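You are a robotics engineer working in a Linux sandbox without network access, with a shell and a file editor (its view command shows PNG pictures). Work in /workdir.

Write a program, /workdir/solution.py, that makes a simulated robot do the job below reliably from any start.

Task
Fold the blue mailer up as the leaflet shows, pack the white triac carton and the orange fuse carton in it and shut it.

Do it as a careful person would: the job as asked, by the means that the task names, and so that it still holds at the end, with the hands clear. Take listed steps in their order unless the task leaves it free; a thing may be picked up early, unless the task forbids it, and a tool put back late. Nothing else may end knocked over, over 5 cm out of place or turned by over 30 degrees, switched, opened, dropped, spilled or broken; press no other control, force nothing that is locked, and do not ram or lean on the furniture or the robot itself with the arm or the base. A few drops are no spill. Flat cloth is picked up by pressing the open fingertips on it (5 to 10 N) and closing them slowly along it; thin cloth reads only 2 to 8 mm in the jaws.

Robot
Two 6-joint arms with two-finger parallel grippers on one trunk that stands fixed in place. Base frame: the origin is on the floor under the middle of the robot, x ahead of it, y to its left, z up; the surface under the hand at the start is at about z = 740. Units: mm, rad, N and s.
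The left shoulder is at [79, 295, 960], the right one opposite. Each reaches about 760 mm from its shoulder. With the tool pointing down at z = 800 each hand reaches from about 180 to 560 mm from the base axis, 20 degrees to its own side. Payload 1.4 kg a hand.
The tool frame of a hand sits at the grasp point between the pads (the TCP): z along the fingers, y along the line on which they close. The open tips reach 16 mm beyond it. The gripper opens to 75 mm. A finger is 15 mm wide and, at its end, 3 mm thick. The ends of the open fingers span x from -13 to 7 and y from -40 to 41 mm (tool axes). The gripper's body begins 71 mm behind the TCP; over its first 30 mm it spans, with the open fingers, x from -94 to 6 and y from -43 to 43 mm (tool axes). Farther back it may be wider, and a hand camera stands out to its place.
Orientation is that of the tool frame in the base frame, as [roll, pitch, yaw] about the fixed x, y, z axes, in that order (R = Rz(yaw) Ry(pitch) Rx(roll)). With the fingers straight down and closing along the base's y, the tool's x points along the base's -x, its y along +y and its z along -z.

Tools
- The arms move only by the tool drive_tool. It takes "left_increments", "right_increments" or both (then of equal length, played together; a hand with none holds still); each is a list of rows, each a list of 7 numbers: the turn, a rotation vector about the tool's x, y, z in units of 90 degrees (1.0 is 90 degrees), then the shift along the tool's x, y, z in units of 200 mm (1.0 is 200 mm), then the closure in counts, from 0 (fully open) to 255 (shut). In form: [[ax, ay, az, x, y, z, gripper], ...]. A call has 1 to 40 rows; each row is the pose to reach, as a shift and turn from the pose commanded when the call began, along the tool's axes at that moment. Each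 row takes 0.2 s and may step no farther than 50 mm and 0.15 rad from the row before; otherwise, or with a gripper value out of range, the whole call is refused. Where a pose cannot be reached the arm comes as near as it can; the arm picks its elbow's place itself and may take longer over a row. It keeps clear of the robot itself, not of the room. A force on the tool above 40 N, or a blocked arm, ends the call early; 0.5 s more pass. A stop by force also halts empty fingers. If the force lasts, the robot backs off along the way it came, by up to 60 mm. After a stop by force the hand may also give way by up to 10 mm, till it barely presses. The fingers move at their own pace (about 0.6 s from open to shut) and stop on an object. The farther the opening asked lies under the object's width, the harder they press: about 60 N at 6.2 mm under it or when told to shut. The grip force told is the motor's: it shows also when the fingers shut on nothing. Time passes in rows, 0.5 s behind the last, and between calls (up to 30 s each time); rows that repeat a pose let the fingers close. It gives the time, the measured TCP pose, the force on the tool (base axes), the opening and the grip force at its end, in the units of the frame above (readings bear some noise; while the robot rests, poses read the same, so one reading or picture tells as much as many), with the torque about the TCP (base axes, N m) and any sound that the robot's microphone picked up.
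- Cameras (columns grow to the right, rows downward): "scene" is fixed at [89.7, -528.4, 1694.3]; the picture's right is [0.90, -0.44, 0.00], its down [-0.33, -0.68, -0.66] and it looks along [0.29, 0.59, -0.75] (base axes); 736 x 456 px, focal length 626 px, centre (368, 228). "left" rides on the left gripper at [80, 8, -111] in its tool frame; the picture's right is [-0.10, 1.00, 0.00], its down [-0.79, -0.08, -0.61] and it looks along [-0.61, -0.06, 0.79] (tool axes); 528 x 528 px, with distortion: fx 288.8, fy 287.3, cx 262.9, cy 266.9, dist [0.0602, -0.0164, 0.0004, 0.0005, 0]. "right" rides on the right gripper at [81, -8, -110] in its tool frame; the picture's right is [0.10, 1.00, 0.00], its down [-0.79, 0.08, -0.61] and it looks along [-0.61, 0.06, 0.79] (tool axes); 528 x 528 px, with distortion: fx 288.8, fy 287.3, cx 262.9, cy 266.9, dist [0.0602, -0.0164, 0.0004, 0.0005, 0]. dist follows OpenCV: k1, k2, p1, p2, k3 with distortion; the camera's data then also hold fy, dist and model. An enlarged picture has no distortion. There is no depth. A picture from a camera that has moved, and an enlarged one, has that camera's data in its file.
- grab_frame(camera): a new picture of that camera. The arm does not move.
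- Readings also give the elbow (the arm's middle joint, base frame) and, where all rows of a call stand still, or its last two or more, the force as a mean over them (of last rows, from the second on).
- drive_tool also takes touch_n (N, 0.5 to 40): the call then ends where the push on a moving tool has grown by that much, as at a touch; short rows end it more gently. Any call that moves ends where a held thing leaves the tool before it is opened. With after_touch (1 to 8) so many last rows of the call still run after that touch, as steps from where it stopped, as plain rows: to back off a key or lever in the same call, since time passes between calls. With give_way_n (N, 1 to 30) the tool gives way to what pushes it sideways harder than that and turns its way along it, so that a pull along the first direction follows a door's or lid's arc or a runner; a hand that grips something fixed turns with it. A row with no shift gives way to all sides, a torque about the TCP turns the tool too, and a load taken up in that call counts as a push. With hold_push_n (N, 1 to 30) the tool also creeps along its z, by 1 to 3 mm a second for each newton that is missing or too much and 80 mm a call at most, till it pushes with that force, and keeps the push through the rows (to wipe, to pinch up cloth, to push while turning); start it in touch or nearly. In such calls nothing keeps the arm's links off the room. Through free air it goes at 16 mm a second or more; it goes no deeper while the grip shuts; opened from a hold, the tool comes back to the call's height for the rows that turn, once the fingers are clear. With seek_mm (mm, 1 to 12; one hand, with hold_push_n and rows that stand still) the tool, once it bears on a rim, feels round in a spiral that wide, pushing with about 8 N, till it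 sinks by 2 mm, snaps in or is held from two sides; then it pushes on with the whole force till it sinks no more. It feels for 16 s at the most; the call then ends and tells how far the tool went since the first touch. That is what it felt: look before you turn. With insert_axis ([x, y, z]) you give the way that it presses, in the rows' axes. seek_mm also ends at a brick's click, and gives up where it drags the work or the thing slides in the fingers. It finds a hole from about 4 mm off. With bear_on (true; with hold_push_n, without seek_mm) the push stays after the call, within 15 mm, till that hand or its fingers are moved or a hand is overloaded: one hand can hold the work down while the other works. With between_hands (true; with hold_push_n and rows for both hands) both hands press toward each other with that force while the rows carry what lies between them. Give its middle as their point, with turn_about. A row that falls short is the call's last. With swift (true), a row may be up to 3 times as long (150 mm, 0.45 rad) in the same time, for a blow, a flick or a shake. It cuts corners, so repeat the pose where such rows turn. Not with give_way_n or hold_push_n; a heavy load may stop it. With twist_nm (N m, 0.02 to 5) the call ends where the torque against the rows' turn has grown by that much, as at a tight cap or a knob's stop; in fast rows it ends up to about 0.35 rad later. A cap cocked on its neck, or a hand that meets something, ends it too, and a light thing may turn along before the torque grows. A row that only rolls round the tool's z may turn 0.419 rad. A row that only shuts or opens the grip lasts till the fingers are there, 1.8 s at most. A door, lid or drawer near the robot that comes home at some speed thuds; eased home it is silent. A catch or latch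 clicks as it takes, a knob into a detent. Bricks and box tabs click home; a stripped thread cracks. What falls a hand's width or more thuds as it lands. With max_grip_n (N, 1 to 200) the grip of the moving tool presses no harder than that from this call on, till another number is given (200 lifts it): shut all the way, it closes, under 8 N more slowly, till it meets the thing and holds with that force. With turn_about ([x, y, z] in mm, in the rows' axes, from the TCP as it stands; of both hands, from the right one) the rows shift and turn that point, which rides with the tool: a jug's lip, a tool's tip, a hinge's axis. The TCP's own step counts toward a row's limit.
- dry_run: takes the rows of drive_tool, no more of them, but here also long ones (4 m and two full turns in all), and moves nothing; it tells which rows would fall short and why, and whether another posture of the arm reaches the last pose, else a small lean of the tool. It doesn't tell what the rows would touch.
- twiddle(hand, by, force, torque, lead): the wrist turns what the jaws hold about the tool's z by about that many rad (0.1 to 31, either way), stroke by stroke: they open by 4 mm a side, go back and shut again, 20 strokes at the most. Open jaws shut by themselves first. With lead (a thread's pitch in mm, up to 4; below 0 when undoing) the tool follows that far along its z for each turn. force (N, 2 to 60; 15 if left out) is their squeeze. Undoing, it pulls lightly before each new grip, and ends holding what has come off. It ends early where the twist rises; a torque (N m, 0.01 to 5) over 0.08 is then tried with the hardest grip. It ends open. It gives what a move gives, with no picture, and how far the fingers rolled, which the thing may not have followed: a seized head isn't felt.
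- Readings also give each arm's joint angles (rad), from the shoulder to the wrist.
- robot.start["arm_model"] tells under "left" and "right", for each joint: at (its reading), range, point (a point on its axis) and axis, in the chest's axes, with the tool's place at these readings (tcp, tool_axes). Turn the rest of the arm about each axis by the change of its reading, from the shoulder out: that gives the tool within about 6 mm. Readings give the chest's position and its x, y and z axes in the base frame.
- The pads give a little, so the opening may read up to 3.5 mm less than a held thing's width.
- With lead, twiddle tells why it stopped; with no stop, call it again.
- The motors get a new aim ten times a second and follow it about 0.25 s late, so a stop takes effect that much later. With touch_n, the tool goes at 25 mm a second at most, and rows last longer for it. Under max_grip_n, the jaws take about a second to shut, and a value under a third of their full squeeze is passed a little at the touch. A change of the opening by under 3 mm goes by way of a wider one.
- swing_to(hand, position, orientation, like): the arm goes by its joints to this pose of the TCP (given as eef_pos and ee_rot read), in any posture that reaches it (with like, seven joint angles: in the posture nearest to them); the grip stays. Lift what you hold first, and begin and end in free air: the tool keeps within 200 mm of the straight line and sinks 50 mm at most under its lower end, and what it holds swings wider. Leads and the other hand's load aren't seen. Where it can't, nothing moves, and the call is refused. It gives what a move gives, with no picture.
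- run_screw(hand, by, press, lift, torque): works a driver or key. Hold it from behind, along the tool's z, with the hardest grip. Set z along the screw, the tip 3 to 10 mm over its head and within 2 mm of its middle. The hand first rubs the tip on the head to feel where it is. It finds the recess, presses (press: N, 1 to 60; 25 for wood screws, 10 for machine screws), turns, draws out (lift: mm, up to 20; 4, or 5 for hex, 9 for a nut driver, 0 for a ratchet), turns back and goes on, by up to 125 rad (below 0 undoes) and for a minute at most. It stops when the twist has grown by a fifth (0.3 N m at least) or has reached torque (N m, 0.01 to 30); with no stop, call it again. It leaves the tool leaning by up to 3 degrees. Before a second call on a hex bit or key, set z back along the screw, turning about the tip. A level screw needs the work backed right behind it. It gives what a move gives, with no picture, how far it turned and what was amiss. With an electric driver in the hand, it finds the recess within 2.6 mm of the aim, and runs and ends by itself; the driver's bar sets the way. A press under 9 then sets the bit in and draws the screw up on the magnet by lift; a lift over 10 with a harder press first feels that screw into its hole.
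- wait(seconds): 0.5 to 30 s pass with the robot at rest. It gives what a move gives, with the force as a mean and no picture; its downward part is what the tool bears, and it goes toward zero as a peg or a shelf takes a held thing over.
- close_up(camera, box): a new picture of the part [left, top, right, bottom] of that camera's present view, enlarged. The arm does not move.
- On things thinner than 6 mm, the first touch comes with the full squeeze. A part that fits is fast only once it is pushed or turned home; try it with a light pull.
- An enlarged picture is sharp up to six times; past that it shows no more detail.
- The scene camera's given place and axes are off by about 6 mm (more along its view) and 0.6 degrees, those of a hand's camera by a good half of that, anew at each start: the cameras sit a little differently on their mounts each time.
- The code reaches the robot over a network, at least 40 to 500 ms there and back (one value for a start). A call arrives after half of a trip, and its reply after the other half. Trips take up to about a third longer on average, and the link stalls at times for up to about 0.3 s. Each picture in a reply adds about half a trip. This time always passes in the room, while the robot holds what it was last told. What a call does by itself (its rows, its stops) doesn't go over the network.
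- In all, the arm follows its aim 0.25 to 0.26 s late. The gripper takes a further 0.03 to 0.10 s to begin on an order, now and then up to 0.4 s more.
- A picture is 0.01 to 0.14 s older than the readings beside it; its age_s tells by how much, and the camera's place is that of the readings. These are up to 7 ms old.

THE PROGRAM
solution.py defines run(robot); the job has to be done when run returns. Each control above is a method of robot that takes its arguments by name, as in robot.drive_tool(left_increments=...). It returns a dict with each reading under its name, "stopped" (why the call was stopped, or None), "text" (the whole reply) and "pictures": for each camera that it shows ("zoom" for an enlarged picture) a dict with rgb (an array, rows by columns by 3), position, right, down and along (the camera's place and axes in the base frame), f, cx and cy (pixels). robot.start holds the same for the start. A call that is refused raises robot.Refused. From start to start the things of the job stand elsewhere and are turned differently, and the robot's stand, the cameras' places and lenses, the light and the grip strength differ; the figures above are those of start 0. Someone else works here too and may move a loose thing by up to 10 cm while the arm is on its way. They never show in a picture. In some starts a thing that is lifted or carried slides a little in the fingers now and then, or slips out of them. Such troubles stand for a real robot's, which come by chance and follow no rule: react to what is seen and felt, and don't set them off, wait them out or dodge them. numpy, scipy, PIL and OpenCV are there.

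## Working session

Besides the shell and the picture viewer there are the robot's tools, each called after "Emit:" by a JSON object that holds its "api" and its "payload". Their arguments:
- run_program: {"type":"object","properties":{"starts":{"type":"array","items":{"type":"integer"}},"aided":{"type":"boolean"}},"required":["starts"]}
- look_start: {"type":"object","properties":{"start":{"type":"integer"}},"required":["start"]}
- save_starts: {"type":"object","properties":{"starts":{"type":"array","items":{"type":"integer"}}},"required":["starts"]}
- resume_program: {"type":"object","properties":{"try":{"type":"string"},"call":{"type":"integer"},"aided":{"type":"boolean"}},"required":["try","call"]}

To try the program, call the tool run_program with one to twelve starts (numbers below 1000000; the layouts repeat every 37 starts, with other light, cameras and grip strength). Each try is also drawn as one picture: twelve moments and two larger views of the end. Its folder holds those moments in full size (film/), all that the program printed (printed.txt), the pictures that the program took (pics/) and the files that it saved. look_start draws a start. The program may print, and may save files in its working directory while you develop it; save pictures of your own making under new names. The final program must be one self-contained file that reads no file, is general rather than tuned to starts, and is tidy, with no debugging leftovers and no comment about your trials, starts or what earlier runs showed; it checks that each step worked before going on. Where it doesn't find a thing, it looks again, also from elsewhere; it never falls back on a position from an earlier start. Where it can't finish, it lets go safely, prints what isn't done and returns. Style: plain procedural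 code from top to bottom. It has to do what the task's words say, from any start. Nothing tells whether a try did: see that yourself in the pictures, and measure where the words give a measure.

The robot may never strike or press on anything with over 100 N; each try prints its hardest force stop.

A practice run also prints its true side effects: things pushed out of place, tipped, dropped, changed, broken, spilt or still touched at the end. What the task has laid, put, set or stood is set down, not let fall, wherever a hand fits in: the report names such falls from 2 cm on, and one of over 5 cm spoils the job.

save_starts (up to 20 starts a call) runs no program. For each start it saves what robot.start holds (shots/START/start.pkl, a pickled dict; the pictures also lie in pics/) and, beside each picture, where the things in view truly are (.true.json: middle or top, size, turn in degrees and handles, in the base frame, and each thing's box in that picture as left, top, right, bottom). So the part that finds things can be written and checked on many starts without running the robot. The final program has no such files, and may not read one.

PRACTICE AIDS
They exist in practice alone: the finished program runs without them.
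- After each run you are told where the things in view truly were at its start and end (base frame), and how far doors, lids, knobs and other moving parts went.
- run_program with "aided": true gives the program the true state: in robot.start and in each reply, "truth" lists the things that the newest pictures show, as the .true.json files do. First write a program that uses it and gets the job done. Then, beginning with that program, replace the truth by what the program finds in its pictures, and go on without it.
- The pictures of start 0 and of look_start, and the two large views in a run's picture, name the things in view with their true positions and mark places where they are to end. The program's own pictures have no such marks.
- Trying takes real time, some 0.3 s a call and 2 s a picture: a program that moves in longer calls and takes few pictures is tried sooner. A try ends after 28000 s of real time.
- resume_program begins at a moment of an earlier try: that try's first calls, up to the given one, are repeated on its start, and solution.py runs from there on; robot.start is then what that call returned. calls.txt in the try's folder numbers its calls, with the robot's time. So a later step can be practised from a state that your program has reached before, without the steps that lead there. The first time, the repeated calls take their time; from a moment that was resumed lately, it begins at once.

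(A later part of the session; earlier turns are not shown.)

```bash
cd /workdir && sed -n '/SAVED earsright/,/SAVED side/p' runs/046_start17/printed.txt | cut -c1-170 | sed 's/fold_side:/:/; s/  */ /g' | tail -n +6
```

```text
scoop:1187 #251 r [191 -7 28] off [-2 -2 0] F [-2 -1 2] g60.1 Rinner=2 Rtop=2
scoop:1188 #252 r [190 -6 25] off [10 -1 -6] F [-3 0 1] g60.1 
:1360 #253 r [ 75 -1 114] off [-2 -1 1] F [ 0 -1 1] g30.0 back=86 RbackE=89 Rinner=7 Router=84 Rtop=12
:1362 #254 r [161 -1 64] off [ 1 -1 -1] F [-1 1 -1] g24.1 RbackE=83 Rinner=2 Router=39 Rtop=6
:1364 #255 r [215 -2 62] off [ 2 -2 -1] F [-2 2 -3] g30.0 
:1366 #257 r [119 -2 102] off [-4 -2 2] F [-1 0 0] g65.7 RbackE=89 Rinner=4 Router=88 Rtop=9
:1368 #258 r [86 -4 91] off [-8 -4 -5] F [-1 -1 0] g65.7 RfrontE=90 Rinner=14 Router=90 Rtop=37
:1369 #259 r [75 -3 66] off [ 0 -3 -5] F [ 0 0 -1] g65.7 Rtop=81
:1373 #260 r [79 -3 48] off [ 5 -3 -6] F [ 1 -1 -2] g62.0 Rinner=22 Rtop=95
:1373 #261 r [71 -5 34] off [-2 -5 -6] F [ 1 0 -1] g54.1 Rinner=29 Rtop=97
:1373 #262 r [76 -3 27] off [-2 -3 -3] F [ 1 -1 1] g37.6 Rinner=44 Rtop=98
:1373 #263 r [81 -2 25] off [-3 -2 -1] F [ 0 0 -1] g27.7 Rinner=56
:1373 #264 r [85 -3 27] off [-3 -3 1] F [1 0 0] g18.2 Rinner=85 Rtop=81
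:1375 #265 r [88 -1 28] off [-2 -4 0] F [1 0 1] g14.9 Rinner=97 Rtop=74
:1376 #266 r [88 -1 28] off [-2 -4 0] F [1 0 1] g14.9 blue[408, 125, 742, -87, 0]
:1378 #267 r [88 -3 26] off [-2 -6 -2] F [ 1 1 -9] g14.9 
:1378 #268 r [89 -6 24] off [-1 -9 -4] F [ 1 1 -17] g14.5 
:1378 #269 r [90 -9 15] off [ 0 -12 -13] F [ 2 -1 -22] g15.5 
:1379 #270 r [87 -2 20] off [-3 -5 4] F [1 2 0] g15.2 Rinner=98
:1380 #271 r [90 -2 20] off [ 0 -5 4] F [ 0 2 -2] g8.6 Rinner=111 Rtop=69
draw_back:1172 #272 l [-164 -11 94] off [ 2 -1 0] F [-1 -1 2] g0.0 
view_box:1110 #273 l [-165 -11 110] off [ 1 -1 0] F [0 0 1] g0.0 
view_box:1111 #274 l [-113 -31 189] off [ 0 -1 1] F [0 0 0] g74.6 
stand_by:1100 #276 l [-221 -20 130] off [-1 0 0] F [0 0 1] g74.6 
SAVED side call 276 t 592.1
```

```bash
cd /workdir; ls; wc -l src/*; cat build.sh; cat src/a_geo.py
```

```text
build.sh
dev
last.sh
mont.py
pics
runs
shots
solution.py
src
start0
  252 src/a_geo.py
  204 src/b_mot.py
  274 src/c_vis.py
  110 src/d_table.py
  249 src/e_lay.py
   29 src/f_box.py
  294 src/g_fold.py
  185 src/h_shut.py
   82 src/z_dbg.py
   26 src/z_exp.py
 1705 total
#!/bin/bash
cd /workdir; if [ "$1" = final ]; then cat src/[a-y]_*.py > solution.py; else cat src/[a-y]_*.py src/z_dbg.py src/z_exp.py > solution.py; fi; python3 -c "import solution"
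"""Folds the blue mailer, packs the two cartons in it and shuts it.

The flat blank serves as a target for calibrating both arms. From then on every motion is planned in the mailer's
frame, and the hand cameras measure the mailer's place and fold angles after each step. Units: mm, degrees, N.
"""
from functools import partial

import cv2
import numpy as np
from scipy.optimize import least_squares
from scipy.spatial.transform import Rotation as Rot

HANDS = ("left", "right")
OUT = {"left": -1.0, "right": 1.0}  # each hand's side of the mailer
TABLE = 740.0
UP = np.array([0, 0, 1.0])
NO_FORCE = (0, 0, 0)

state = {}


# ------------------------------------------------------------------------------------------------ frames
def sin(deg):
    return np.sin(np.radians(deg))


def cos(deg):
    return np.cos(np.radians(deg))


def unit(v):
    v = np.asarray(v, float)
    return v / np.linalg.norm(v, axis=-1, keepdims=True)


def turn(axis, deg):
    return cv2.Rodrigues(np.asarray(axis, float) * np.radians(deg))[0]


def rx(deg):
    return turn((1, 0, 0), deg)


def ry(deg):
    return turn((0, 1, 0), deg)


def rz(deg):
    return turn((0, 0, 1), deg)


def rotvec(R):
    return Rot.from_matrix(R).as_rotvec()


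def frame(p=(0, 0, 0), R=np.eye(3)):
    T = np.eye(4)
    T[:3, :3], T[:3, 3] = R, p
    return T


def inv(T):
    return frame(-T[:3, :3].T @ T[:3, 3], T[:3, :3].T)


def at(T, points):
    return np.asarray(points, float) @ T[:3, :3].T + T[:3, 3]


def about(point, axis, deg):
    R = turn(axis, deg)
    return frame(np.asarray(point, float) - R @ point, R)


def twist(v):
    """The motion by a shift and a rotation vector (rad)."""
    return frame(v[:3], cv2.Rodrigues(np.asarray(v[3:6], float))[0])


def axes(z, toward_x):
    """The rotation with this z axis and its x axis as near as can be to the given direction."""
    z = unit(z)
    x = unit(np.asarray(toward_x, float) - z * np.dot(toward_x, z))
    return np.array([x, np.cross(z, x), z]).T


def planar(v):
    """The frame of a thing on the table from its x, y and heading."""
    return frame((v[0], v[1], TABLE), rz(v[2]))


def planar_values(T):
    return np.array([T[0, 3], T[1, 3], np.degrees(np.arctan2(T[1, 0], T[0, 0]))])


def along_edges(corners, step, closed=True):
    """Evenly spread points on a polyline, with the direction of the line at each."""
    corners = np.array(corners, float)
    points, ways = [], []
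    for a, b in list(zip(corners, np.roll(corners, -1, 0)))[:None if closed else -1]:
        n = int(np.linalg.norm(b - a) / step + 0.3)
        points += [a + (b - a) * (k + 0.5) / n for k in range(n)]
        ways += [unit(b - a) for _ in range(n)]
    return np.array(points), np.array(ways)


# ------------------------------------------------------------------------------------------------ the arms
# Joints: base yaw, shoulder, elbow, wrist pitch, wrist yaw, roll (rad); all zero with the upper arm upright,
# the forearm level and the fingers straight down.
FOOT = {"left": np.array([60, 300, 960.0]), "right": np.array([60, -300, 960.0])}
JOINT_LOW = np.array([-2.5, -1.53, -1.53, -3.10, -1.53, -2.05])
JOINT_HIGH = np.array([2.5, 2.05, 1.48, -0.036, 1.53, 2.05])
JOINT_POINT = np.array([[0, 0, 0], [20, 0, 0], [20, 0, 264], [265, 0, 324], [265, 0, 250], [265, 0, 250.0]])
JOINT_AXIS = np.array([[0, 0, 1], [0, 1, 0], [0, 1, 0], [0, 1, 0], [1, 0, 0], [0, 0, 1.0]])
DOWN = np.diag([-1.0, 1.0, -1.0])
TOOL_AT_ZERO = frame((221, 0, 83.7), DOWN)
TIP = np.array([1.5, 0, 16.0])

# A finger's edges, from its tip back. The straight edge (tool x = 7) is on the camera's side.
FINGER_EDGES = ([(7, 0, 16), (7, 0, -63)], [(7, 1.8, 16), (7, 7, -13), (7, 23.3, -52), (7, 23.3, -63)],
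                [(-4, 0, 16), (-43, 2, -25), (-72, 2, -45)], [(-4, 1.8, 16), (-12, 7, -13), (-30, 23, -52)])
FINGER = np.vstack([np.vstack([along_edges(edge, 2.5, False)[0], edge]) for edge in FINGER_EDGES])


def fingers(gap):
    """Points on the edges of either finger, in the tool frame."""
    return [(FINGER + (0, gap / 2, 0)) * (1, s, 1) for s in (-1, 1)]


def link_frames(hand, q):
    frames = [frame(FOOT[hand])]
    for point, axis, angle in zip(JOINT_POINT, JOINT_AXIS, q):
        frames.append(frames[-1] @ about(point, axis, np.degrees(angle)))
    return frames[1:]


def forward(hand, q):
    return link_frames(hand, q)[-1] @ TOOL_AT_ZERO


def joints_for(hand, T):
    """Joint angles for a tool pose, and their least margin to the limits, which is negative out of reach."""
    wrist = at(T, (-44, 0, -166.3)) - FOOT[hand]
    yaw = np.arctan2(wrist[1], wrist[0])
    R = rz(-np.degrees(yaw)) @ T[:3, :3] @ DOWN
    pitch, lean = np.arctan2(R[0, 2], R[2, 2]), -np.arcsin(np.clip(R[1, 2], -1, 1))
    roll = (ry(np.degrees(pitch)) @ rx(np.degrees(lean))).T @ R
    r, z = np.hypot(wrist[0], wrist[1]) + 74 * np.sin(pitch) - 20, wrist[2] + 74 * np.cos(pitch)
    upper, fore, span = 264, np.hypot(245, 60), np.hypot(r, z)
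    bend = np.arccos(np.clip((span ** 2 - upper ** 2 - fore ** 2) / (2 * upper * fore), -1, 1))
    shoulder = np.arctan2(r, z) - np.arctan2(fore * np.sin(bend), upper + fore * np.cos(bend))
    elbow = bend - np.arctan2(245, 60)
    q = np.array([yaw, shoulder, elbow, pitch - shoulder - elbow, lean, np.arctan2(roll[1, 0], roll[0, 0])])
    return q, min(np.min(q - JOINT_LOW), np.min(JOINT_HIGH - q), (upper + fore - 4 - span) / 100)


def levers(hand, q):
    """How the fingertips move with each joint (m/rad)."""
    frames = link_frames(hand, q)
    tip = at(frames[-1] @ TOOL_AT_ZERO, TIP)
    return np.array([np.cross(T[:3, :3] @ axis, tip - at(T, point))
                     for T, point, axis in zip(frames, JOINT_POINT, JOINT_AXIS)]) / 1000


# ------------------------------------------------------------------------------------------------ the mailer
# Mailer frame: origin on the table under the middle of the floor panel, x to the right, y toward the lid.
CARD = 2.9


def mirrored(half):
    return half + [(-x, y) for x, y in half[::-1]]


def make_panels():
    """name: (parent, point on the hinge, hinge axis, outline), all as the blank lies flat."""
    panels = {
        "floor": (None, None, None, mirrored([(93.3, -56.5), (93.3, 56.5)])),
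        "front": ("floor", (0, -56.5), (-1, 0, 0), mirrored(
            [(0, -106.8), (5.5, -108.2), (9.5, -112.2), (11, -117.6), (90.2, -117.6), (90.2, -56.5)])[:-1]),
        "back": ("floor", (0, 56.5), (1, 0, 0), mirrored([(90.2, 56.5), (90.2, 118.4)])),
        "lid": ("back", (0, 118.4), (1, 0, 0), mirrored([(82.3, 118.4), (82.3, 228.4)])),
        "flap": ("lid", (0, 228.4), (1, 0, 0), mirrored(
            [(77.6, 228.4), (77.6, 260), (76.2, 269), (71, 276.3), (63.5, 281.2), (54.5, 283)])),
    }
    ear = [(90, 59.7), (138, 59.7), (142.6, 64.1), (142.6, 99.6), (117.4, 113.6), (90, 116)]
    for side, s in (("left", -1), ("right", 1)):
        for name, parent, hinge, outline in (
            ("front ear", "front", 90, [(x, -y) for x, y in ear[::-1]]),
            ("back ear", "back", 90, ear),
            ("outer", "floor", 93.3, [(93.3, -57.7), (154.6, -57.7), (154.6, 57.7), (93.3, 57.7)]),
            ("top", side + " outer", 154.2, [(154.6, -53.9), (161.2, -53.7), (161.2, 53.7), (154.6, 53.9)]),
            ("inner", side + " top", 161.2, [(161.2, -53.7), (220.2, -50.7), (220.2, -40.6), (223.4, -38.8),
                                             (223.4, -20.8), (220.2, -19), (220.2, 19), (223.4, 20.8),
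                                             (223.4, 38.8), (220.2, 40.6), (220.2, 50.7), (161.2, 53.7)]),
            ("wing", "lid", 81.6, [(82.3, 120.4), (90.5, 122.1), (99.2, 125.8), (108, 132.3), (116.7, 141),
                                   (125.5, 152.5), (134.2, 167), (134.2, 202.7), (82.3, 220.7)]),
        ):
            panels[side + " " + name] = (parent, (s * hinge, 0), (0, -s, 0), [(s * x, y) for x, y in outline[::s]])
    return panels


PANELS = make_panels()
SLOTS = [[(s * 84.7, t * 18), (s * 89.2, t * 18), (s * 89.2, t * 41.7), (s * 84.7, t * 41.7)]
         for s in (-1, 1) for t in (-1, 1)]


def panel_frames(angles):
    """Where each panel is, as the motion from its flat place, for the given fold angles."""
    frames = {"floor": np.eye(4)}
    for name, (parent, point, axis, _) in PANELS.items():
        if parent:
            frames[name] = frames[parent] @ about(np.array([*point, CARD / 2]), axis, angles.get(name, 0.0))
    return frames


def make_panel_map():
    """The flat blank at 4 pixels a mm; each pixel holds its panel's number, counted from 1."""
    image = np.zeros((2000, 2000), np.uint8)
    shapes = [(k + 1, panel[3]) for k, panel in enumerate(PANELS.values())] + [(0, slot) for slot in SLOTS]
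    for number, outline in shapes:
        cv2.fillPoly(image, [np.round((np.array(outline) + (250, 170)) * 4).astype(np.int32)], number)
    return image


PANEL_MAP = make_panel_map()
PANEL_NUMBER = {name: k + 1 for k, name in enumerate(PANELS)}


def panel_at(points):
    """The number of the panel at each point of the flat blank, 0 beside it."""
    pixels = np.clip(np.round((np.asarray(points)[..., :2] + (250, 170)) * 4), 0, 1999).astype(int)
    return PANEL_MAP[pixels[..., 1], pixels[..., 0]]


def make_rims():
    """name: points on the panel's edges, their outward normals, and how wide the flat blank is open beyond each."""
    rims = {}
    for name, panel in PANELS.items():
        outlines = [panel[3]] + (SLOTS if name == "floor" else [])
        points, ways = (np.vstack(part) for part in zip(*(along_edges(outline, 4.5) for outline in outlines)))
        points, normals = np.c_[points, 0 * points[:, 0]], np.c_[ways[:, 1], -ways[:, 0], 0 * ways[:, 0]]
        normals[panel_at(points + 1.2 * normals) == PANEL_NUMBER[name]] *= -1
        beyond = np.array([panel_at(points + d * normals) == 0 for d in (1.2, 2.5, 3.6)])
        rims[name] = points, normals, np.cumprod(beyond, axis=0).sum(0) * 1.2
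    return rims


RIMS = make_rims()
BLANK_POINTS = np.vstack([points[clear > 3] for points, _, clear in RIMS.values()]) + CARD * UP
BLANK_NORMALS = np.vstack([normals[clear > 3] for _, normals, clear in RIMS.values()])
```

```bash
cd /workdir; cat src/b_mot.py; cat src/f_box.py
```

```text
# ------------------------------------------------------------------------------------------------ read and true poses
# An arm's errors: shift and tilt of its foot, six joint offsets, then shift and turn of its camera.
ERROR_MEAN = np.array([0, 0, 0, 0, -0.8, 0, 0, 0, 0, 0, 0, 0, 0, 0, 0, 0, 0.0])
ERROR_SPREAD = np.array([7, 2, 2, 0.4, 0.7, 1.0, 0.6, 0.5, 2, 1.5, 2, 3, 3, 3, 0.35, 0.35, 0.35])
LINK_WEIGHTS = ((1, (20, 0, 132), 15.0), (2, (150, 0, 324), 10.0), (3, (265, 0, 290), 5.0), (5, (265, 0, 190), 9.0))
SAG = np.radians([0, 0.04, 0.04, 0.28, 0.1, 0])  # for each N m, unseen by the motors
SLACK = np.radians([0, 0.02, 0, 0.15, 0.12, 0])
WIND_UP = np.radians([0.13, 0.03, 0.01, 0.02, 0.05, 0.04])  # lag of a link behind its motor
STICTION = np.radians([0.28, 0.68, 0.52, 0.4, 0.41, 0.4])  # lag of a motor behind its command
STIFFNESS = np.array([80, 80, 80, 11, 11, 11.0])  # N m/rad


def read_pose(hand):
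    reply = state["reply"]
    return frame(reply[hand + "_eef_pos"], Rot.from_euler("xyz", reply[hand + "_ee_rot"]).as_matrix())


def read_gap(hand):
    return state["reply"][hand + "_finger_gap"]


def droop(hand, q):
    """How far each joint bends under the arm's weight."""
    frames = link_frames(hand, q)
    torque = np.zeros(6)
    for i in range(1, 5):
        point, axis = at(frames[i], JOINT_POINT[i]), frames[i][:3, :3] @ JOINT_AXIS[i]
        for link, centre, weight in LINK_WEIGHTS:
            if link >= i:
                arm = at(frames[link], centre) - point
                torque[i] += weight * (axis[1] * arm[0] - axis[0] * arm[1]) / 1000
    return SAG * torque + SLACK * np.tanh(torque / 0.1)


def foot_error(hand, error):
    return frame(FOOT[hand] + error[:3], rx(error[3]) @ ry(error[4])) @ frame(-FOOT[hand])


def bent_joints(hand):
    q = joints_for(hand, read_pose(hand))[0]
    return q + droop(hand, q) - WIND_UP * state["way"][hand]


def bent_pose(hand, q, error):
    return foot_error(hand, error) @ forward(hand, q + np.radians(error[5:11]))


def true_pose(hand):
    return bent_pose(hand, bent_joints(hand), state["error"][hand])


def true_mount(hand, error):
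    """The hand camera's pose in the tool frame."""
    return frame(error[11:14]) @ state["mount"][hand] @ twist(np.r_[0, 0, 0, np.radians(error[14:17])])


def motor_joints(hand, T):
    """The joint readings at which the tool truly has the pose T, and their margin to the limits."""
    error = state["error"][hand]
    q, margin = joints_for(hand, inv(foot_error(hand, error)) @ T)
    q = q - np.radians(error[5:11]) - droop(hand, q)
    return q, min(margin, np.min(q - JOINT_LOW), np.min(JOINT_HIGH - q))


def reachable(hand, T, margin=0.03):
    return motor_joints(hand, T)[1] > margin


def within_reach(hand, T):
    """The pose, leaned about the fingertips by as little as it takes for the arm to reach it."""
    for _ in range(15):
        if reachable(hand, T):
            return T
        T = max((about(at(T, TIP), axis, 2) @ T for axis in np.vstack([np.eye(3), -np.eye(3)])),
                key=lambda leaned: motor_joints(hand, leaned)[1])
    raise RuntimeError("the %s hand cannot reach %s" % (hand, np.round(T[:3, 3])))


# ------------------------------------------------------------------------------------------------ moving
def between(A, B, t):
    """The pose part of the way from A to B, with the fingertips on a straight line."""
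    R = A[:3, :3] @ cv2.Rodrigues(t * rotvec(A[:3, :3].T @ B[:3, :3]))[0]
    return frame((1 - t) * at(A, TIP) + t * at(B, TIP) - R @ TIP, R)


def rows_needed(A, B, step, turn_step):
    return int(np.ceil(max(np.linalg.norm(at(B, TIP) - at(A, TIP)) / step,
                           np.linalg.norm(rotvec(A[:3, :3].T @ B[:3, :3])) / turn_step, 0.5)))


def increment(start, T, gap):
    step = inv(start) @ T
    return [*(rotvec(step[:3, :3]) / (np.pi / 2)).tolist(), *(step[:3, 3] / 200).tolist(),
            float(np.clip(255 * (1 - gap / 75), 0, 255))]


def send(commands, **options):
    """Plays a list of (commanded pose, opening) for each hand that moves. Tells whether it got to the end."""
    rows = {hand: [(state["command"][hand], state["gap"][hand])] for hand in commands}
    for k in range(max(len(stops) for stops in commands.values())):
        steps = {hand: (rows[hand][-1][0], *stops[min(k, len(stops) - 1)]) for hand, stops in commands.items()}
        n = max(rows_needed(A, B, 42, 0.14) for A, B, _ in steps.values())
        for hand, (A, B, gap) in steps.items():
            rows[hand] += [(between(A, B, (i + 1) / n), gap) for i in range(n)]
    total = max(len(stops) for stops in rows.values())
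    for first in range(1, total, 40):
        call = {}
        for hand in commands:
            part = rows[hand][first:first + 40]
            call[hand + "_increments"] = [increment(state["command"][hand], T, gap) for T, gap in part]
            state["command"][hand], state["gap"][hand] = part[-1]
        reply = state["reply"] = state["robot"].drive_tool(**call, **options)
        if reply["stopped"] and "left the tool" in reply["stopped"]:
            # Card that shifts between the fingers ends a call and slackens both arms: take up the load and go on.
            done = min(first - 1 + int(reply["stopped"].split("row ")[1].split()[0]), total - 1)
            rest = {}
            for hand in HANDS:
                stops = rows[hand][done:] if hand in commands else [(state["command"][hand], state["gap"][hand])]
                state["command"][hand] = read_pose(hand)
                rest[hand] = [(between(read_pose(hand), stops[0][0], t), stops[0][1]) for t in (0.25, 0.5, 0.75)] + stops
            return send(rest, **options)
        if reply["stopped"] or "short by" in reply["text"]:
            for hand in HANDS if reply["stopped"] else [h for h in commands if h + " hand out of" in reply["text"]]:
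                state["command"][hand], state["aim"][hand] = read_pose(hand), true_pose(hand)
                state["force"][hand] = np.zeros(3)
            return False
    return True


def move(paths, speed=150, dwell=1):
    """Takes the hands through lists of true poses at about `speed` mm/s. A pose may come in a tuple with the force
    (mailer frame) that the fingertips are to exert there, and after that the opening."""
    commands = {}
    for hand, stops in paths.items():
        rows, T, force, gap = [], state["aim"][hand], state["force"][hand], state["gap"][hand]
        for stop in stops:
            goal, push, opening = (*stop, gap)[:3] if isinstance(stop, tuple) else (stop, NO_FORCE, gap)
            goal, push = within_reach(hand, goal), state["mailer"][:3, :3] @ push
            n = max(rows_needed(T, goal, speed * 0.2, min(0.12, speed * 0.002)),
                    int(np.linalg.norm(push - force) / 4), int(abs(opening - gap) / (speed * 0.2)))
            notches = max(1, int(abs(opening - gap) / 4))
            rows += [(between(T, goal, t), force + t * (push - force),
                      gap + round(t * notches) / notches * (opening - gap)) for t in np.arange(1, n + 1) / n]
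            T, force, gap = goal, push, opening
        last, way, commands[hand] = motor_joints(hand, state["aim"][hand])[0], state["way"][hand], []
        for T, force, gap in rows + rows[-1:] * dwell:
            q = motor_joints(hand, T)[0]
            way = np.clip(way + (q - last) / np.radians(0.12), -1, 1)
            lead = way * (STICTION + WIND_UP) + levers(hand, q) @ force / STIFFNESS
            commands[hand].append((forward(hand, q + lead), gap))
            last = q
        state["aim"][hand], state["force"][hand], state["way"][hand] = T, force, way
    return send(commands)


def go(hand, *stops, speed=150, dwell=1, gap=None):
    """Moves one hand; with `gap` its fingers go to that opening as it sets out."""
    if gap is not None:
        state["gap"][hand] = gap
    return move({hand: stops}, speed, dwell)


def travel(hand, T, speed=200, dwell=2, gap=None):
    """Takes the fingertips straight to a pose while the hand turns the way that its joints allow."""
    A = state["aim"][hand]
    first, last = joints_for(hand, A)[0], joints_for(hand, within_reach(hand, T))[0]
    n = rows_needed(A, T, 120, 0.5) + int(abs(last[5] - first[5]))
    stops = []
    for t in np.arange(1, n) / n:
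        R = forward(hand, first + t * (last - first))[:3, :3]
        stops.append(frame((1 - t) * at(A, TIP) + t * at(T, TIP) - R @ TIP, R))
    return go(hand, *stops, T, speed=speed, dwell=dwell, gap=gap)


def grip(hand, gap, rows=4, **options):
    return send({hand: [(state["command"][hand], gap)] * rows}, **options)


def pose(tip, R, point=TIP):
    """The tool pose with this orientation that puts a point of the tool at `tip`, both in the mailer's frame."""
    return state["mailer"] @ frame(np.asarray(tip, float) - R @ point, R)


def tool(tip, lean=(0, 0), edge=0):
    """A pose whose hand leans toward the mailer's x and y, with its straight edge facing front (0) or right (90)."""
    return pose(tip, axes((*-np.tan(np.radians(lean)), -1), (sin(edge), -cos(edge), 0)))


def shifted(T, v):
    return frame(state["mailer"][:3, :3] @ v) @ T


def above(T, height):
    return frame(height * UP) @ T


def backed_off(T, distance):
    return T @ frame((0, 0, -distance))


def in_mailer(hand):
    return inv(state["mailer"]) @ true_pose(hand)




# ------------------------------------------------------------------------------------------------ seeing the box
def require(condition, complaint):
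    if not condition:
        raise RuntimeError(complaint)


def stand_by(hand):
    """Takes a hand to where it waits, up and out beside the box."""
    travel(hand, tool((220 * OUT[hand], -20, 130), (25 * OUT[hand], -15), 20 * OUT[hand]), dwell=0)


def measure(pics, expected):
    pass


def view_box(hand, out=230):
    """A picture of the box from above the hand's side of it."""
    s, M = OUT[hand], state["mailer"]
    rise(hand)
    travel(hand, viewing(at(M, (out * s, -95, 255)), at(M, (20 * s, 15, 40)), M[:3, :3] @ (s, -0.6, 0)), gap=75)
    pic = shoot(hand)
    stand_by(hand)
    return pic


def look(hand, expected):
    measure([view_box(hand)], expected)
```

```bash
cd /workdir; cat src/g_fold.py; cat src/h_shut.py
```

```text
# ------------------------------------------------------------------------------------------------ finger work
def other(hand):
    return HANDS[hand == "left"]


def slanted(inward, edge, roll, tilt, yaw=0):
    """Fingers down with their straight edge facing `edge`; then the hand rolls that way and tilts away from `inward`."""
    x = np.multiply(edge, cos(yaw)) - np.multiply(inward, sin(yaw))
    return turn(np.cross(-UP, inward), tilt) @ axes(-UP, x) @ ry(-roll)


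def fingertip(R, side, gap, x=TIP[0]):
    """The tool point at the tip of the finger that lies on the given side."""
    return np.array([x, np.sign(R[:, 1] @ side) * gap / 2, TIP[2]])


def along_panel(F, toward, side, slant):
    """Fingers on either face of a panel, pointing `toward` but coming in from `side` (axes of the flat blank)."""
    a, b = F[:3, :2] @ toward, F[:3, :2] @ side
    return axes(a * cos(slant) - b * sin(slant), b * cos(slant) + a * sin(slant))


def against(name, angles, spot, lean, edge, force=0, clear=0):
    """The pose and force with which the shut fingers, their tips at a spot of the blank, bear on a panel's outside."""
    F = panel_frames(angles)[name]
    T = tool(at(F, (*spot, 0)), lean, edge)
    points = at(inv(state["mailer"] @ F) @ T, np.vstack(fingers(0)))
    depth = points[panel_at(points) == PANEL_NUMBER[name], 2].max()
    return shifted(T, -F[:3, 2] * (depth + clear)), force * F[:3, 2]


def crease(angle):
    """The moment (N m) with which a long crease resists being folded for the first time."""
    return np.interp(angle, [0, 24, 32, 55, 180], [0, 0.51, 0.51, 0.146, 0.11])


def pinching(hand):
    return abs(read_gap(hand) - 2.2) < 1.3


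def pause(seconds):
    state["reply"] = state["robot"].wait(seconds=seconds)


def press_down(hand, T, force, *way_in):
    go(hand, *way_in, gap=0)
    go(hand, (T, (0, 0, -2)), (T, (0, 0, -force)), speed=40)


def draw_back(hand, *shifts):
    T = state["aim"][hand]
    go(hand, above(T, 2), *(shifted(T, shift) for shift in shifts))


def scoop(hand, spot, inward, edge):
    """Works one fingertip under the rim of a flat panel and lifts it a little."""
    inward = np.array(inward, float)

    def stop(ahead, height, roll, tilt, push=0, down=0, yaw=6):
        R = slanted(inward, edge, roll, tilt, yaw)
        return pose((*spot, height) + ahead * inward, R, fingertip(R, -inward, 60, -4)), push * inward - down * UP

    travel(hand, stop(-20, 60, 27, 15)[0], dwell=0, gap=60)
    go(hand, stop(-12, 8, -3, 10))
    go(hand, stop(-10, 0, -3, 10, 0, 1.5), stop(-3, 0, -3, 10, 1.5, 1.5), stop(1, 0, -3, 10, 3.5, 1.5), speed=20)
    go(hand, stop(1, 11, -3, 10, 3.5), speed=40)
    go(hand, stop(1, 12, 27, 16, 3.5), stop(2, 13, 27, 35, 3.5, yaw=0), speed=60)
    go(hand, stop(14, 16, 27, 35, 1, yaw=0), speed=40)


# ------------------------------------------------------------------------------------------------ front and back wall
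def fold_front():
    """Lifts floor and front wall about the back crease, pinches the wall and folds it up as the floor comes down.
    Then creases it well beyond upright, so that it stays. Leaves the left hand holding the floor."""
    inward, edge, x = (0, 1, 0), (1, 0, 0), 62

    def wall(floor, front):
        return about((0, 56.5, CARD / 2), (1, 0, 0), -floor) @ panel_frames({"front": front})["front"]

    def lifting(floor):
        tilt, depth = np.interp(floor, [35, 55], [35, 28]), np.interp(floor, [42, 56], [17, 28])
        R = slanted(inward, edge, np.interp(floor, [36, 56], [27, 48]), tilt)
        tip = at(wall(floor, 4), (x, -117.6, 0)) + depth * np.array([0, sin(tilt), -cos(tilt)])
        return (pose(tip, R, fingertip(R, (0, -1, 0), 60, -4)),
                np.array([0, sin(floor), cos(floor)]) * crease(floor) / 0.174 + (0, 0.5, 0))

    def folding(floor, front, down=None):
        down = crease(front) / 0.113 / cos(floor) + 0.5 if down is None else down
        return pose(at(wall(floor, front), (x, -89.6, CARD / 2)), slanted(inward, edge, 48, 90 - floor - front)), -down * UP

    T = tool((-45, 90, CARD + 1), (-30, 0), -75)
    travel("left", above(T, 70), dwell=0, gap=0)
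    press_down("left", T, 25, above(T, 12))
    scoop("right", (x, -117.6), inward, edge)
    go("right", *map(lifting, (12, 18, 24, 30, 36, 42, 48, 56)), speed=70)
    go("right", folding(62, 8, 0), speed=40, dwell=4, gap=0)
    if not pinching("right"):
        return False
    go("right", *(folding(70 - a, a) for a in (14, 22, 30, 38, 46)), speed=70)
    draw_back("left", (0, 0, 30))
    go("left", tool((-75, 50, 70), (-35, 5), -85))
    go("right", *(folding(70 - a, a) for a in (54, 62, 70)), folding(0, 80, 2), speed=70)
    measure([shoot("left")], {"front": 80, "back": 25})
    T = tool((-66, 30, CARD + 1), (-40, 6), -85)
    press_down("left", T, 25, above(T, 30), above(T, 12))
    peak = aim = 147
    go("right", *(folding(0, a, 0.5) for a in (100, 115, 130)), folding(0, peak, 3), speed=70)
    for down in (5, 7):
        across = in_mailer("right")[:3, 1]
        aim += peak - np.degrees(np.arctan2(abs(across[1]), -abs(across[2])))
        go("right", folding(0, aim, down), speed=40, dwell=5)
    pause(25)
    go("right", *(folding(0, a, 0.5) for a in (130, 115, 100, 90)), speed=70)
    grip("right", 40)
    T = backed_off(state["aim"]["right"], 50)
    go("right", T, above(T, 40))
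    T = tool((-66, 30, CARD + 1), (-40, -20), -84)
    go("left", (state["aim"]["left"], (0, 0, -12)), (T, (0, 0, -12)), (T, (0, 0, -25)), speed=80)
    look("right", {"front": 87, "back": 25})
    return True


def fold_back():
    """Raises back wall and lid by the lid's wing, then pinches the wing and creases the wall well beyond upright."""
    def raising(back, lid, gap=50, force=1.3, drop=0):
        F = panel_frames({"back": back, "lid": lid})["lid"]
        dip, slant = np.interp(back, [25, 70], [28, 0]), np.interp(back, [25, 70], [8, 32])
        z = F[:3, :3] @ (-cos(slant) * cos(dip), -sin(slant) * cos(dip), -sin(dip))
        return pose(at(F, (134.2, 184, -drop)), axes(z, np.cross(F[:3, 2], z)), (-8, -gap / 2, -12)), force * F[:3, 2]

    T = raising(25, 0, drop=8)[0]
    travel("right", tool((190, 60, 110), (45, -10), 10), dwell=0, gap=50)
    go("right", shifted(T, (45, 0, 12)))
    go("right", T, speed=80)
    go("right", *(raising(a, 7) for a in (30, 38, 46, 55, 64, 72)), speed=70)
    go("right", raising(72, 8, 3), speed=40, dwell=4, gap=0)
    if not pinching("right"):
        return False
    hold = inv(state["mailer"] @ panel_frames({"back": 72, "lid": 8})["lid"]) @ state["aim"]["right"]

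    def creasing(back, lid=None, down=None):
        angles = {"back": back, "right wing": np.interp(back, [105, 140], [0, -13]),
                  "lid": np.interp(back, [90, 120, 140, 158], [8, 4, -2, -15]) if lid is None else lid}
        down = np.interp(back, [75, 110, 140, 158], [2.5, 3, 4.5, 9]) if down is None else down
        return state["mailer"] @ panel_frames(angles)["right wing"] @ hold, -down * UP

    go("right", creasing(72), speed=70)
    T = state["aim"]["left"]
    go("left", above(T, 3), backed_off(above(T, 10), 90), tool((-200, -30, 120), (-30, -10), -60))
    go("right", *map(creasing, (84, 92, 100, 110, 120, 130, 140, 150, 158)), speed=90)
    T, force = creasing(158)
    go("right", (above(T, -28), force), speed=40, dwell=8)
    pause(25)
    go("right", *(creasing(a, 0, 2) for a in (138, 130, 120, 110, 100, 94)), creasing(91, 0, 0), speed=90)
    grip("right", 40)
    go("right", backed_off(state["aim"]["right"], 60))
    look("right", {"back": 87})
    return True


# ------------------------------------------------------------------------------------------------ ears and side walls
def hold_floor(hand):
    s = OUT[hand]
    T = tool((62 * s, 22, CARD + 1), (40 * s, -18), 84 * s)
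    travel(hand, shifted(T, (90 * s, -28, 90)), dwell=0, gap=0)
    press_down(hand, T, 25, shifted(T, (35 * s, -14, 45)), backed_off(T, 12))


def leave_floor(hand):
    draw_back(hand, (35 * OUT[hand], -14, 45), (100 * OUT[hand], -28, 90))


def fold_ear(hand, wall):
    """Pushes an ear round from outside, well beyond square."""
    s, name, back = OUT[hand], "%s %s ear" % (hand, wall), wall == "back"

    def stop(angle, force=0, clear=0):
        def by(*ends):
            return np.interp(angle, [100, 142], ends)

        return against(name, {wall: 88, name: angle}, (130 * s, 78.5 if back else -78.5),
                       (s * by(38, 44), -(by(22, 36) if back else by(21, 19))), -s * by(62, 65 if back else 52), force, clear)

    T = stop(-18, clear=10)[0]
    travel(hand, shifted(T, (50 * s, 0, 25)), dwell=0, gap=0)
    go(hand, T)
    go(hand, *(stop(a, np.interp(a, [-5, 15, 30, 50, 70], [1, 2.5, 3, 2, 1.5]))
               for a in (-5, 15, 30, 50, 70, 90, 110, 125, 138, 148)), speed=80, dwell=15)
    go(hand, *map(stop, (125, 110, 95, 80)), stop(80, clear=12), speed=120)
    go(hand, shifted(state["aim"][hand], (35 * s, 0, 45)))


def square_walls():
    """Nudges front and back wall upright, which sets their ears flat on the floor."""
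    def front(angle, force=0, clear=0):
        return against("front", {"front": angle}, (70, -103), (38, -22), -62, force, clear)

    def back(angle, force=0, clear=0):
        return against("right wing", {"back": angle}, (118, 180), (50, 8), 0, force, clear)

    T = front(76, clear=8)[0]
    go("right", shifted(T, (20, 0, 40)), T)
    go("right", front(97, 0.7), speed=60, dwell=3)
    go("right", front(86, clear=12), shifted(T, (70, 0, 40)))
    T = back(76, clear=10)[0]
    go("right", tool((180, 20, 120), (50, 0)), shifted(T, (50, 0, 10)), T)
    go("right", back(96, 0.3), speed=70, dwell=3)
    go("right", back(85, clear=10), shifted(T, (60, 0, 10)), tool((200, 0, 110), (30, -10)))


def astride(hand, tilt=0, roll=33):
    """The orientation with a finger on either side of the hand's side wall."""
    return slanted((-OUT[hand], 0, 0), (0, -1, 0), roll, tilt)


def fold_side(hand):
    """Raises a side wall, rolls its top and inner wall over the ears, and wipes the tabs down into their slots.
    Ends gripping the finished wall."""
    s = OUT[hand]
    outward = np.array([s, 0, 0])

    def inner_wall(outer, top, inner):
        return panel_frames({hand + " outer": outer, hand + " top": top, hand + " inner": inner})[hand + " inner"]

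    def raising(outer, bend, tilt, force, gap):
        F, R, dip = inner_wall(outer, bend, bend), astride(hand, tilt, 30), max(outer + 2 * bend, 90 - tilt)
        tip = at(F, (220.2 * s, 0, 0)) - 17 * (cos(dip) * outward + sin(dip) * UP)
        return pose(tip, R, fingertip(R, outward, gap)), force * F[:3, 2], gap

    def inner_finger(x, z, gap, tilt, force=(0, 0)):
        R = astride(hand, tilt)
        return pose((x * s, 0, z), R, fingertip(R, -outward, gap)), force[0] * outward + force[1] * UP, gap

    def rolling(outer, top, inner, tilt, force, gap=66):
        F = inner_wall(outer, top, inner)
        x, _, z = at(F, (206.2 * s, 0, -1.8))
        return inner_finger(x * s, z, gap, tilt, (force * F[0, 2] * s, force * F[2, 2]))

    scoop(hand, (220.2 * s, 0), -outward, (0, -1, 0))
    go(hand, raising(12, 5, 35, 1.5, 60), raising(22, 9, 35, 2.5, 60), raising(32, 9, 35, 2.5, 50),
       raising(45, 5, 32, 1.2, 40), raising(60, 4, 22, 1, 30), raising(75, 4, 12, 1, 30), raising(88, 4, 8, 1.5, 30), speed=70)
    go(hand, inner_finger(100, 105, 24, 15), inner_finger(125, 92, 24, 25), inner_finger(150, 72, 24, 35))
    T = backed_off(state["aim"][hand], 45)
    go(hand, T, shifted(T, 50 * outward), inner_finger(200, 72, 30, 35))
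    shoot(hand)
    go(hand, rolling(45, 2, 2, 45, 0.5, 30), rolling(60, 4, 4, 40, 1, 40), rolling(75, 4, 4, 32, 1, 55),
       rolling(88, 4, 4, 25, 1.5), speed=90)
    go(hand, rolling(90, 12, 10, 15, 3), rolling(90, 24, 18, 15, 5.5), speed=50)
    go(hand, rolling(90, 36, 18, 10, 5), rolling(90, 50, 10, 5, 3), rolling(90, 64, 8, 0, 2.5),
       rolling(90, 80, 8, -4, 2.5), speed=50)
    for x, z, gap, tilt, force in ((43, 52, 62, -3, (1, -4)), (46, 40, 54, 0, (0, -3)), (58, 30, 40, 0, (0, -1.5)),
                                   (70, 26, 28, 0, (0, -1)), (80, 26, 16, 0, (0, -1))):
        go(hand, inner_finger(x, z, gap, tilt, force), speed=40)
    T = pose((90 * s, 3, 28), astride(hand))
    go(hand, (T, NO_FORCE, 14), speed=40)
    grip(hand, 0, 6, max_grip_n=10)
    for force in (10, 18, 26):
        go(hand, (T, (0, 0, -force)), speed=40)
    go(hand, above(T, -12), speed=60)
    grip(hand, 0, 3, max_grip_n=200)


def leave_side(hand):
    T = state["aim"][hand]
    go(hand, T, speed=60)
    grip(hand, 26, 3)
    T = shifted(T, (0, -15, TABLE + 95 - T[2, 3]))
    go(hand, T, shifted(T, (100 * OUT[hand], 0, 15)))


def fold_box():
    require(fold_front(), "the front wall is not folded")
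    require(fold_back(), "the back wall is not folded")
    save("walls")
    hold_floor("left")
    for hand in ("right", "left"):
        for wall in ("back", "front"):
            fold_ear(hand, wall)
        if hand == "right":
            square_walls()
        look(hand, {hand + " front ear": 85, hand + " back ear": 85})
        save("ears" + hand)
        fold_side(hand)
        if hand == "right":
            leave_floor("left")
            look("left", {"right outer": 90, "right top": 85, "right inner": 95})
            save("side")
    for hand in HANDS:
        leave_side(hand)
    for hand in HANDS:
        look(hand, {"left outer": 90, "left top": 85, "left inner": 95})
        stand_by(hand)


# ------------------------------------------------------------------------------------------------ packing
PACKED_AT = {"white": (-32, 4, CARD), "orange": (32, 4, CARD)}


def carry_in(name):
    """Picks a carton up, lifts it over the side wall and sets it down in the box."""
    if pick_up(name, lambda carton: packing_grasp(carton, state["mailer"])) is None:
        return
    x, y, z = PACKED_AT[name]
    T = tool((x, y - GRIP_OFFSET, z + 7), (0, -30))
    travel("right", shifted(T, (190 - x, -12, 40)), speed=120, dwell=0)
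    if holds(name):
        go("right", shifted(T, (150 - x, -12, 76)), shifted(T, (0, -12, 76)), shifted(T, (0, -3, 40)), speed=120)
        set_down(name, T)
        go("right", shifted(T, (0, -15, 85)), shifted(T, (60, -30, 110)))
    grip("right", 75, max_grip_n=200)


def cartons_inside():
    """Looks into the box. Gives the cartons that lie flat on its floor."""
    M, inside, pic = state["mailer"], [], view_box("right", 150)
    for name in CARTONS:
        T = find_carton(pic, name, M[:2, 3], 70, CARD)
        if T is not None and np.all(np.abs(at(inv(M), T[:3, 3])[:2]) < (70, 40)):
            state["cartons"][name] = above(T, CARD)
            inside.append(name)
    return inside


def pack():
    rest("left")
    for name in CARTONS:
        survey([name])
        carry_in(name)
        print(cartons_inside())
    look("left", {})


# ------------------------------------------------------------------------------------------------ wings, flap and lid
def hold_front(hand):
    s, F = OUT[hand], panel_frames({"front": 87})["front"]
    T = pose(at(F, (27 * s, -85, CARD / 2)), along_panel(F, (0, 1), (s, 0), 47))
    travel(hand, shifted(T, (90 * s, 0, 70)), dwell=0, gap=26)
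    go(hand, shifted(T, (20 * s, 0, 50)))
    go(hand, T, speed=90)
    grip(hand, 0, 3)
    go(hand, (T, (0, 0, -10)), speed=40)


def leave_front(hand):
    go(hand, state["aim"][hand], speed=60)
    grip(hand, 26, 3)
    draw_back(hand, (20 * OUT[hand], 0, 50), (130 * OUT[hand], 10, 80))


def hold_top(hand):
    s = OUT[hand]
    T = tool((89.5 * s, 0, 64), (36 * s, -10))
    travel(hand, shifted(T, (50 * s, -10, 50)), dwell=0, gap=0)
    press_down(hand, T, 16, above(T, 10))


def leave_top(hand):
    draw_back(hand, (80 * OUT[hand], -10, 60))


def pinch_and_turn(hand, name, spot, slant, peak, lid_give):
    """Pinches a panel that hangs on the upright lid and breaks its crease."""
    def stop(angle):
        F = panel_frames({"back": 88, "lid": np.interp(angle, [0, 27, 60], [0, lid_give, 0]), name: angle})[name]
        return pose(at(F, (*spot, CARD / 2)), along_panel(F, (0, -1), (OUT[hand], 0), slant))

    travel(hand, shifted(backed_off(stop(0), 70), (0, -15, 0)), dwell=0, gap=40)
    go(hand, backed_off(stop(0), 50))
    go(hand, stop(0), speed=90)
    grip(hand, 0, 3)
    go(hand, *map(stop, (10, 20, 27)), speed=80)
    go(hand, *map(stop, np.linspace(38, peak, 5)), speed=80, dwell=3)
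    go(hand, *map(stop, np.linspace(peak, 42, 4)[1:]), speed=120)
    grip(hand, 30, 3)
    go(hand, backed_off(state["aim"][hand], 45))


def sweeping(hand, name, spot, slant, tilt, angle, force=0, clear=0, behind=9, give=0):
    """One fingertip on the outside of a panel that hangs on the lid, and the other finger behind the lid."""
    angles = {"back": 87 + min(give, 4), "lid": max(give - 4, 0), name: angle}
    frames = panel_frames(angles)
    R = along_panel(panel_frames({**angles, name: tilt})[name], (0, -1), (OUT[hand], 0), slant)
    tip = at(frames[name], (*spot, -clear - 1.8 * (angle < 90)))
    gap = max(at(inv(frames["lid"]), tip)[2] + behind, 0)
    return pose(tip, R, fingertip(R, frames["lid"][:3, 2], gap)), force * frames[name][:3, 2], gap


def sweep(hand, stop, start, peak, give):
    """Pushes a panel of the lid on from where it rests; the lid gives way forward by up to `give` meanwhile."""
    def pushing(angle):
        return stop(angle, 2, give=give * np.interp(angle, [45, 70, 90, 115], [1, 0.8, 0.5, 0]))

    T, _, gap = stop(start - 8, clear=10)
    go(hand, (backed_off(T, 45), NO_FORCE, gap), T)
    go(hand, stop(start, 1, give=give / 2), pushing(start + 5), pushing(start + 15), speed=70)
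    go(hand, pushing(76), pushing(90), speed=70)
    go(hand, *map(pushing, np.linspace(90, peak, 4)[1:]), speed=70)


def fold_wing(hand):
    """Breaks a wing's crease, then squeezes the wing against the lid, so that it comes to rest square."""
    s, name = OUT[hand], hand + " wing"
    stop = partial(sweeping, hand, name, (121 * s, 176), 62, 10)
    pinch_and_turn(hand, name, (106 * s, 176), 45, 75, 0)
    sweep(hand, stop, 40, 135, 0)
    go(hand, stop(156, behind=0), speed=50, dwell=15)
    go(hand, *map(stop, (135, 115, 100, 85)), stop(80, clear=12), speed=90)
    go(hand, shifted(state["aim"][hand], (25 * s, 0, 0)), tool((170 * s, 0, 150), (45 * s, -15), 70 * s))


def lid_in_fingers():
    """The lid angle that the left hand's fingertips allow, how far along the lid they are, the flap's angle, and how
    far down the flap the other fingertip is."""
    T = in_mailer("left")
    on_flap, on_lid = sorted((at(T, (4, s * read_gap("left") / 2, TIP[2]))[1:] - (55.5, 63.3) for s in (-1, 1)),
                             key=lambda point: point[0])
    along = np.linalg.norm(on_lid)
    lid = np.degrees(np.arctan2(-on_lid[0], on_lid[1]) + np.arcsin(CARD / 2 / along))
    way = on_flap - 110 * np.array([-sin(lid), cos(lid)])
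    down = np.linalg.norm(way)
    return lid, along, np.degrees(np.arctan2(-way[0], way[1]) + np.arcsin(min(CARD / 2 / down, 1))) % 360 - lid, down


def shut_lid():
    """The left hand folds the flap, and brings the lid down with the flap held under it, so that the flap goes in
    behind the front wall. Then it lets the flap go and presses the lid home."""
    tucked = 118

    def stop(lid, lean, flap, force, extra=0.0, along=None, gap=None):
        frames = panel_frames({"back": min(91, 87 + lid), "lid": max(lid - 4, 0), "flap": flap})
        inside = frames["lid"][:3, 2]
        R = along_panel(panel_frames({"back": 90, "lid": lean})["lid"], (0, -1), (-1, 0), 35)
        if along is None:
            across, on_flap = R[:, 1] * np.sign(R[:, 1] @ inside), at(frames["flap"], (-26, 265.4, 0))
            gap = at(inv(frames["lid"]), on_flap)[2] / (across @ inside)
            tip, gap = on_flap - gap * across, gap + extra
        else:
            tip = at(frames["lid"], (-26, 118.4 + along, 0))
        return pose(tip, R, fingertip(R, -inside, gap, 4)), force * inside, gap

    travel("left", tool((-130, 20, 250), (-35, -10), -70), dwell=0)
    pinch_and_turn("left", "flap", (-46, 250), 42, 80, 10)
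    sweep("left", partial(sweeping, "left", "flap", (-26, 265), 35, 0), 42, 116, 19)
    extra = 0.0
    for aim, lean, force in ((4, -5, 0), (14, 3, 1.5), (24, 12, 2.5), (34, 21, 2.5), (44, 30, 1.5), (54, 38, 1.2),
                             (61, 43, 1.2), (66, 47, 1.2), (71, 50, 1.2)):
        for _ in range(3):
            go("left", stop(aim, lean, tucked, force, extra), speed=50)
            lid, along, flap, down = lid_in_fingers()
            extra += np.radians(flap - tucked) * down / 2
            if abs(flap - tucked) < 6:
                break
        if lid > 67:
            break
    last = partial(stop, along=along, gap=60)
    go("left", last(73, 25, 104, 1.5, gap=36), last(74, 10, 101, 1.5, gap=44), last(75, 8, 101, 1.5), speed=50)
    for aim, force in ((84, 3), (93, 4), (93, 10)):
        go("left", last(aim, 8, 90, force), speed=50)
    pause(5)
    go("left", last(93, 8, 90, 0), last(88, 8, 90, 0), speed=40)
    go("left", above(state["aim"]["left"], 60), speed=60)


def close_box():
    for hand in ("right", "left"):
        hold_front(other(hand))
        fold_wing(hand)
        leave_front(other(hand))
        look(hand, {hand + " wing": 88})
        stand_by(other(hand))
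        save("wing" + hand)
    hold_top("right")
    shut_lid()
    leave_top("right")
    stand_by("right")
    for hand in HANDS:
        look(hand, {"lid": 90, "flap": 90})
```

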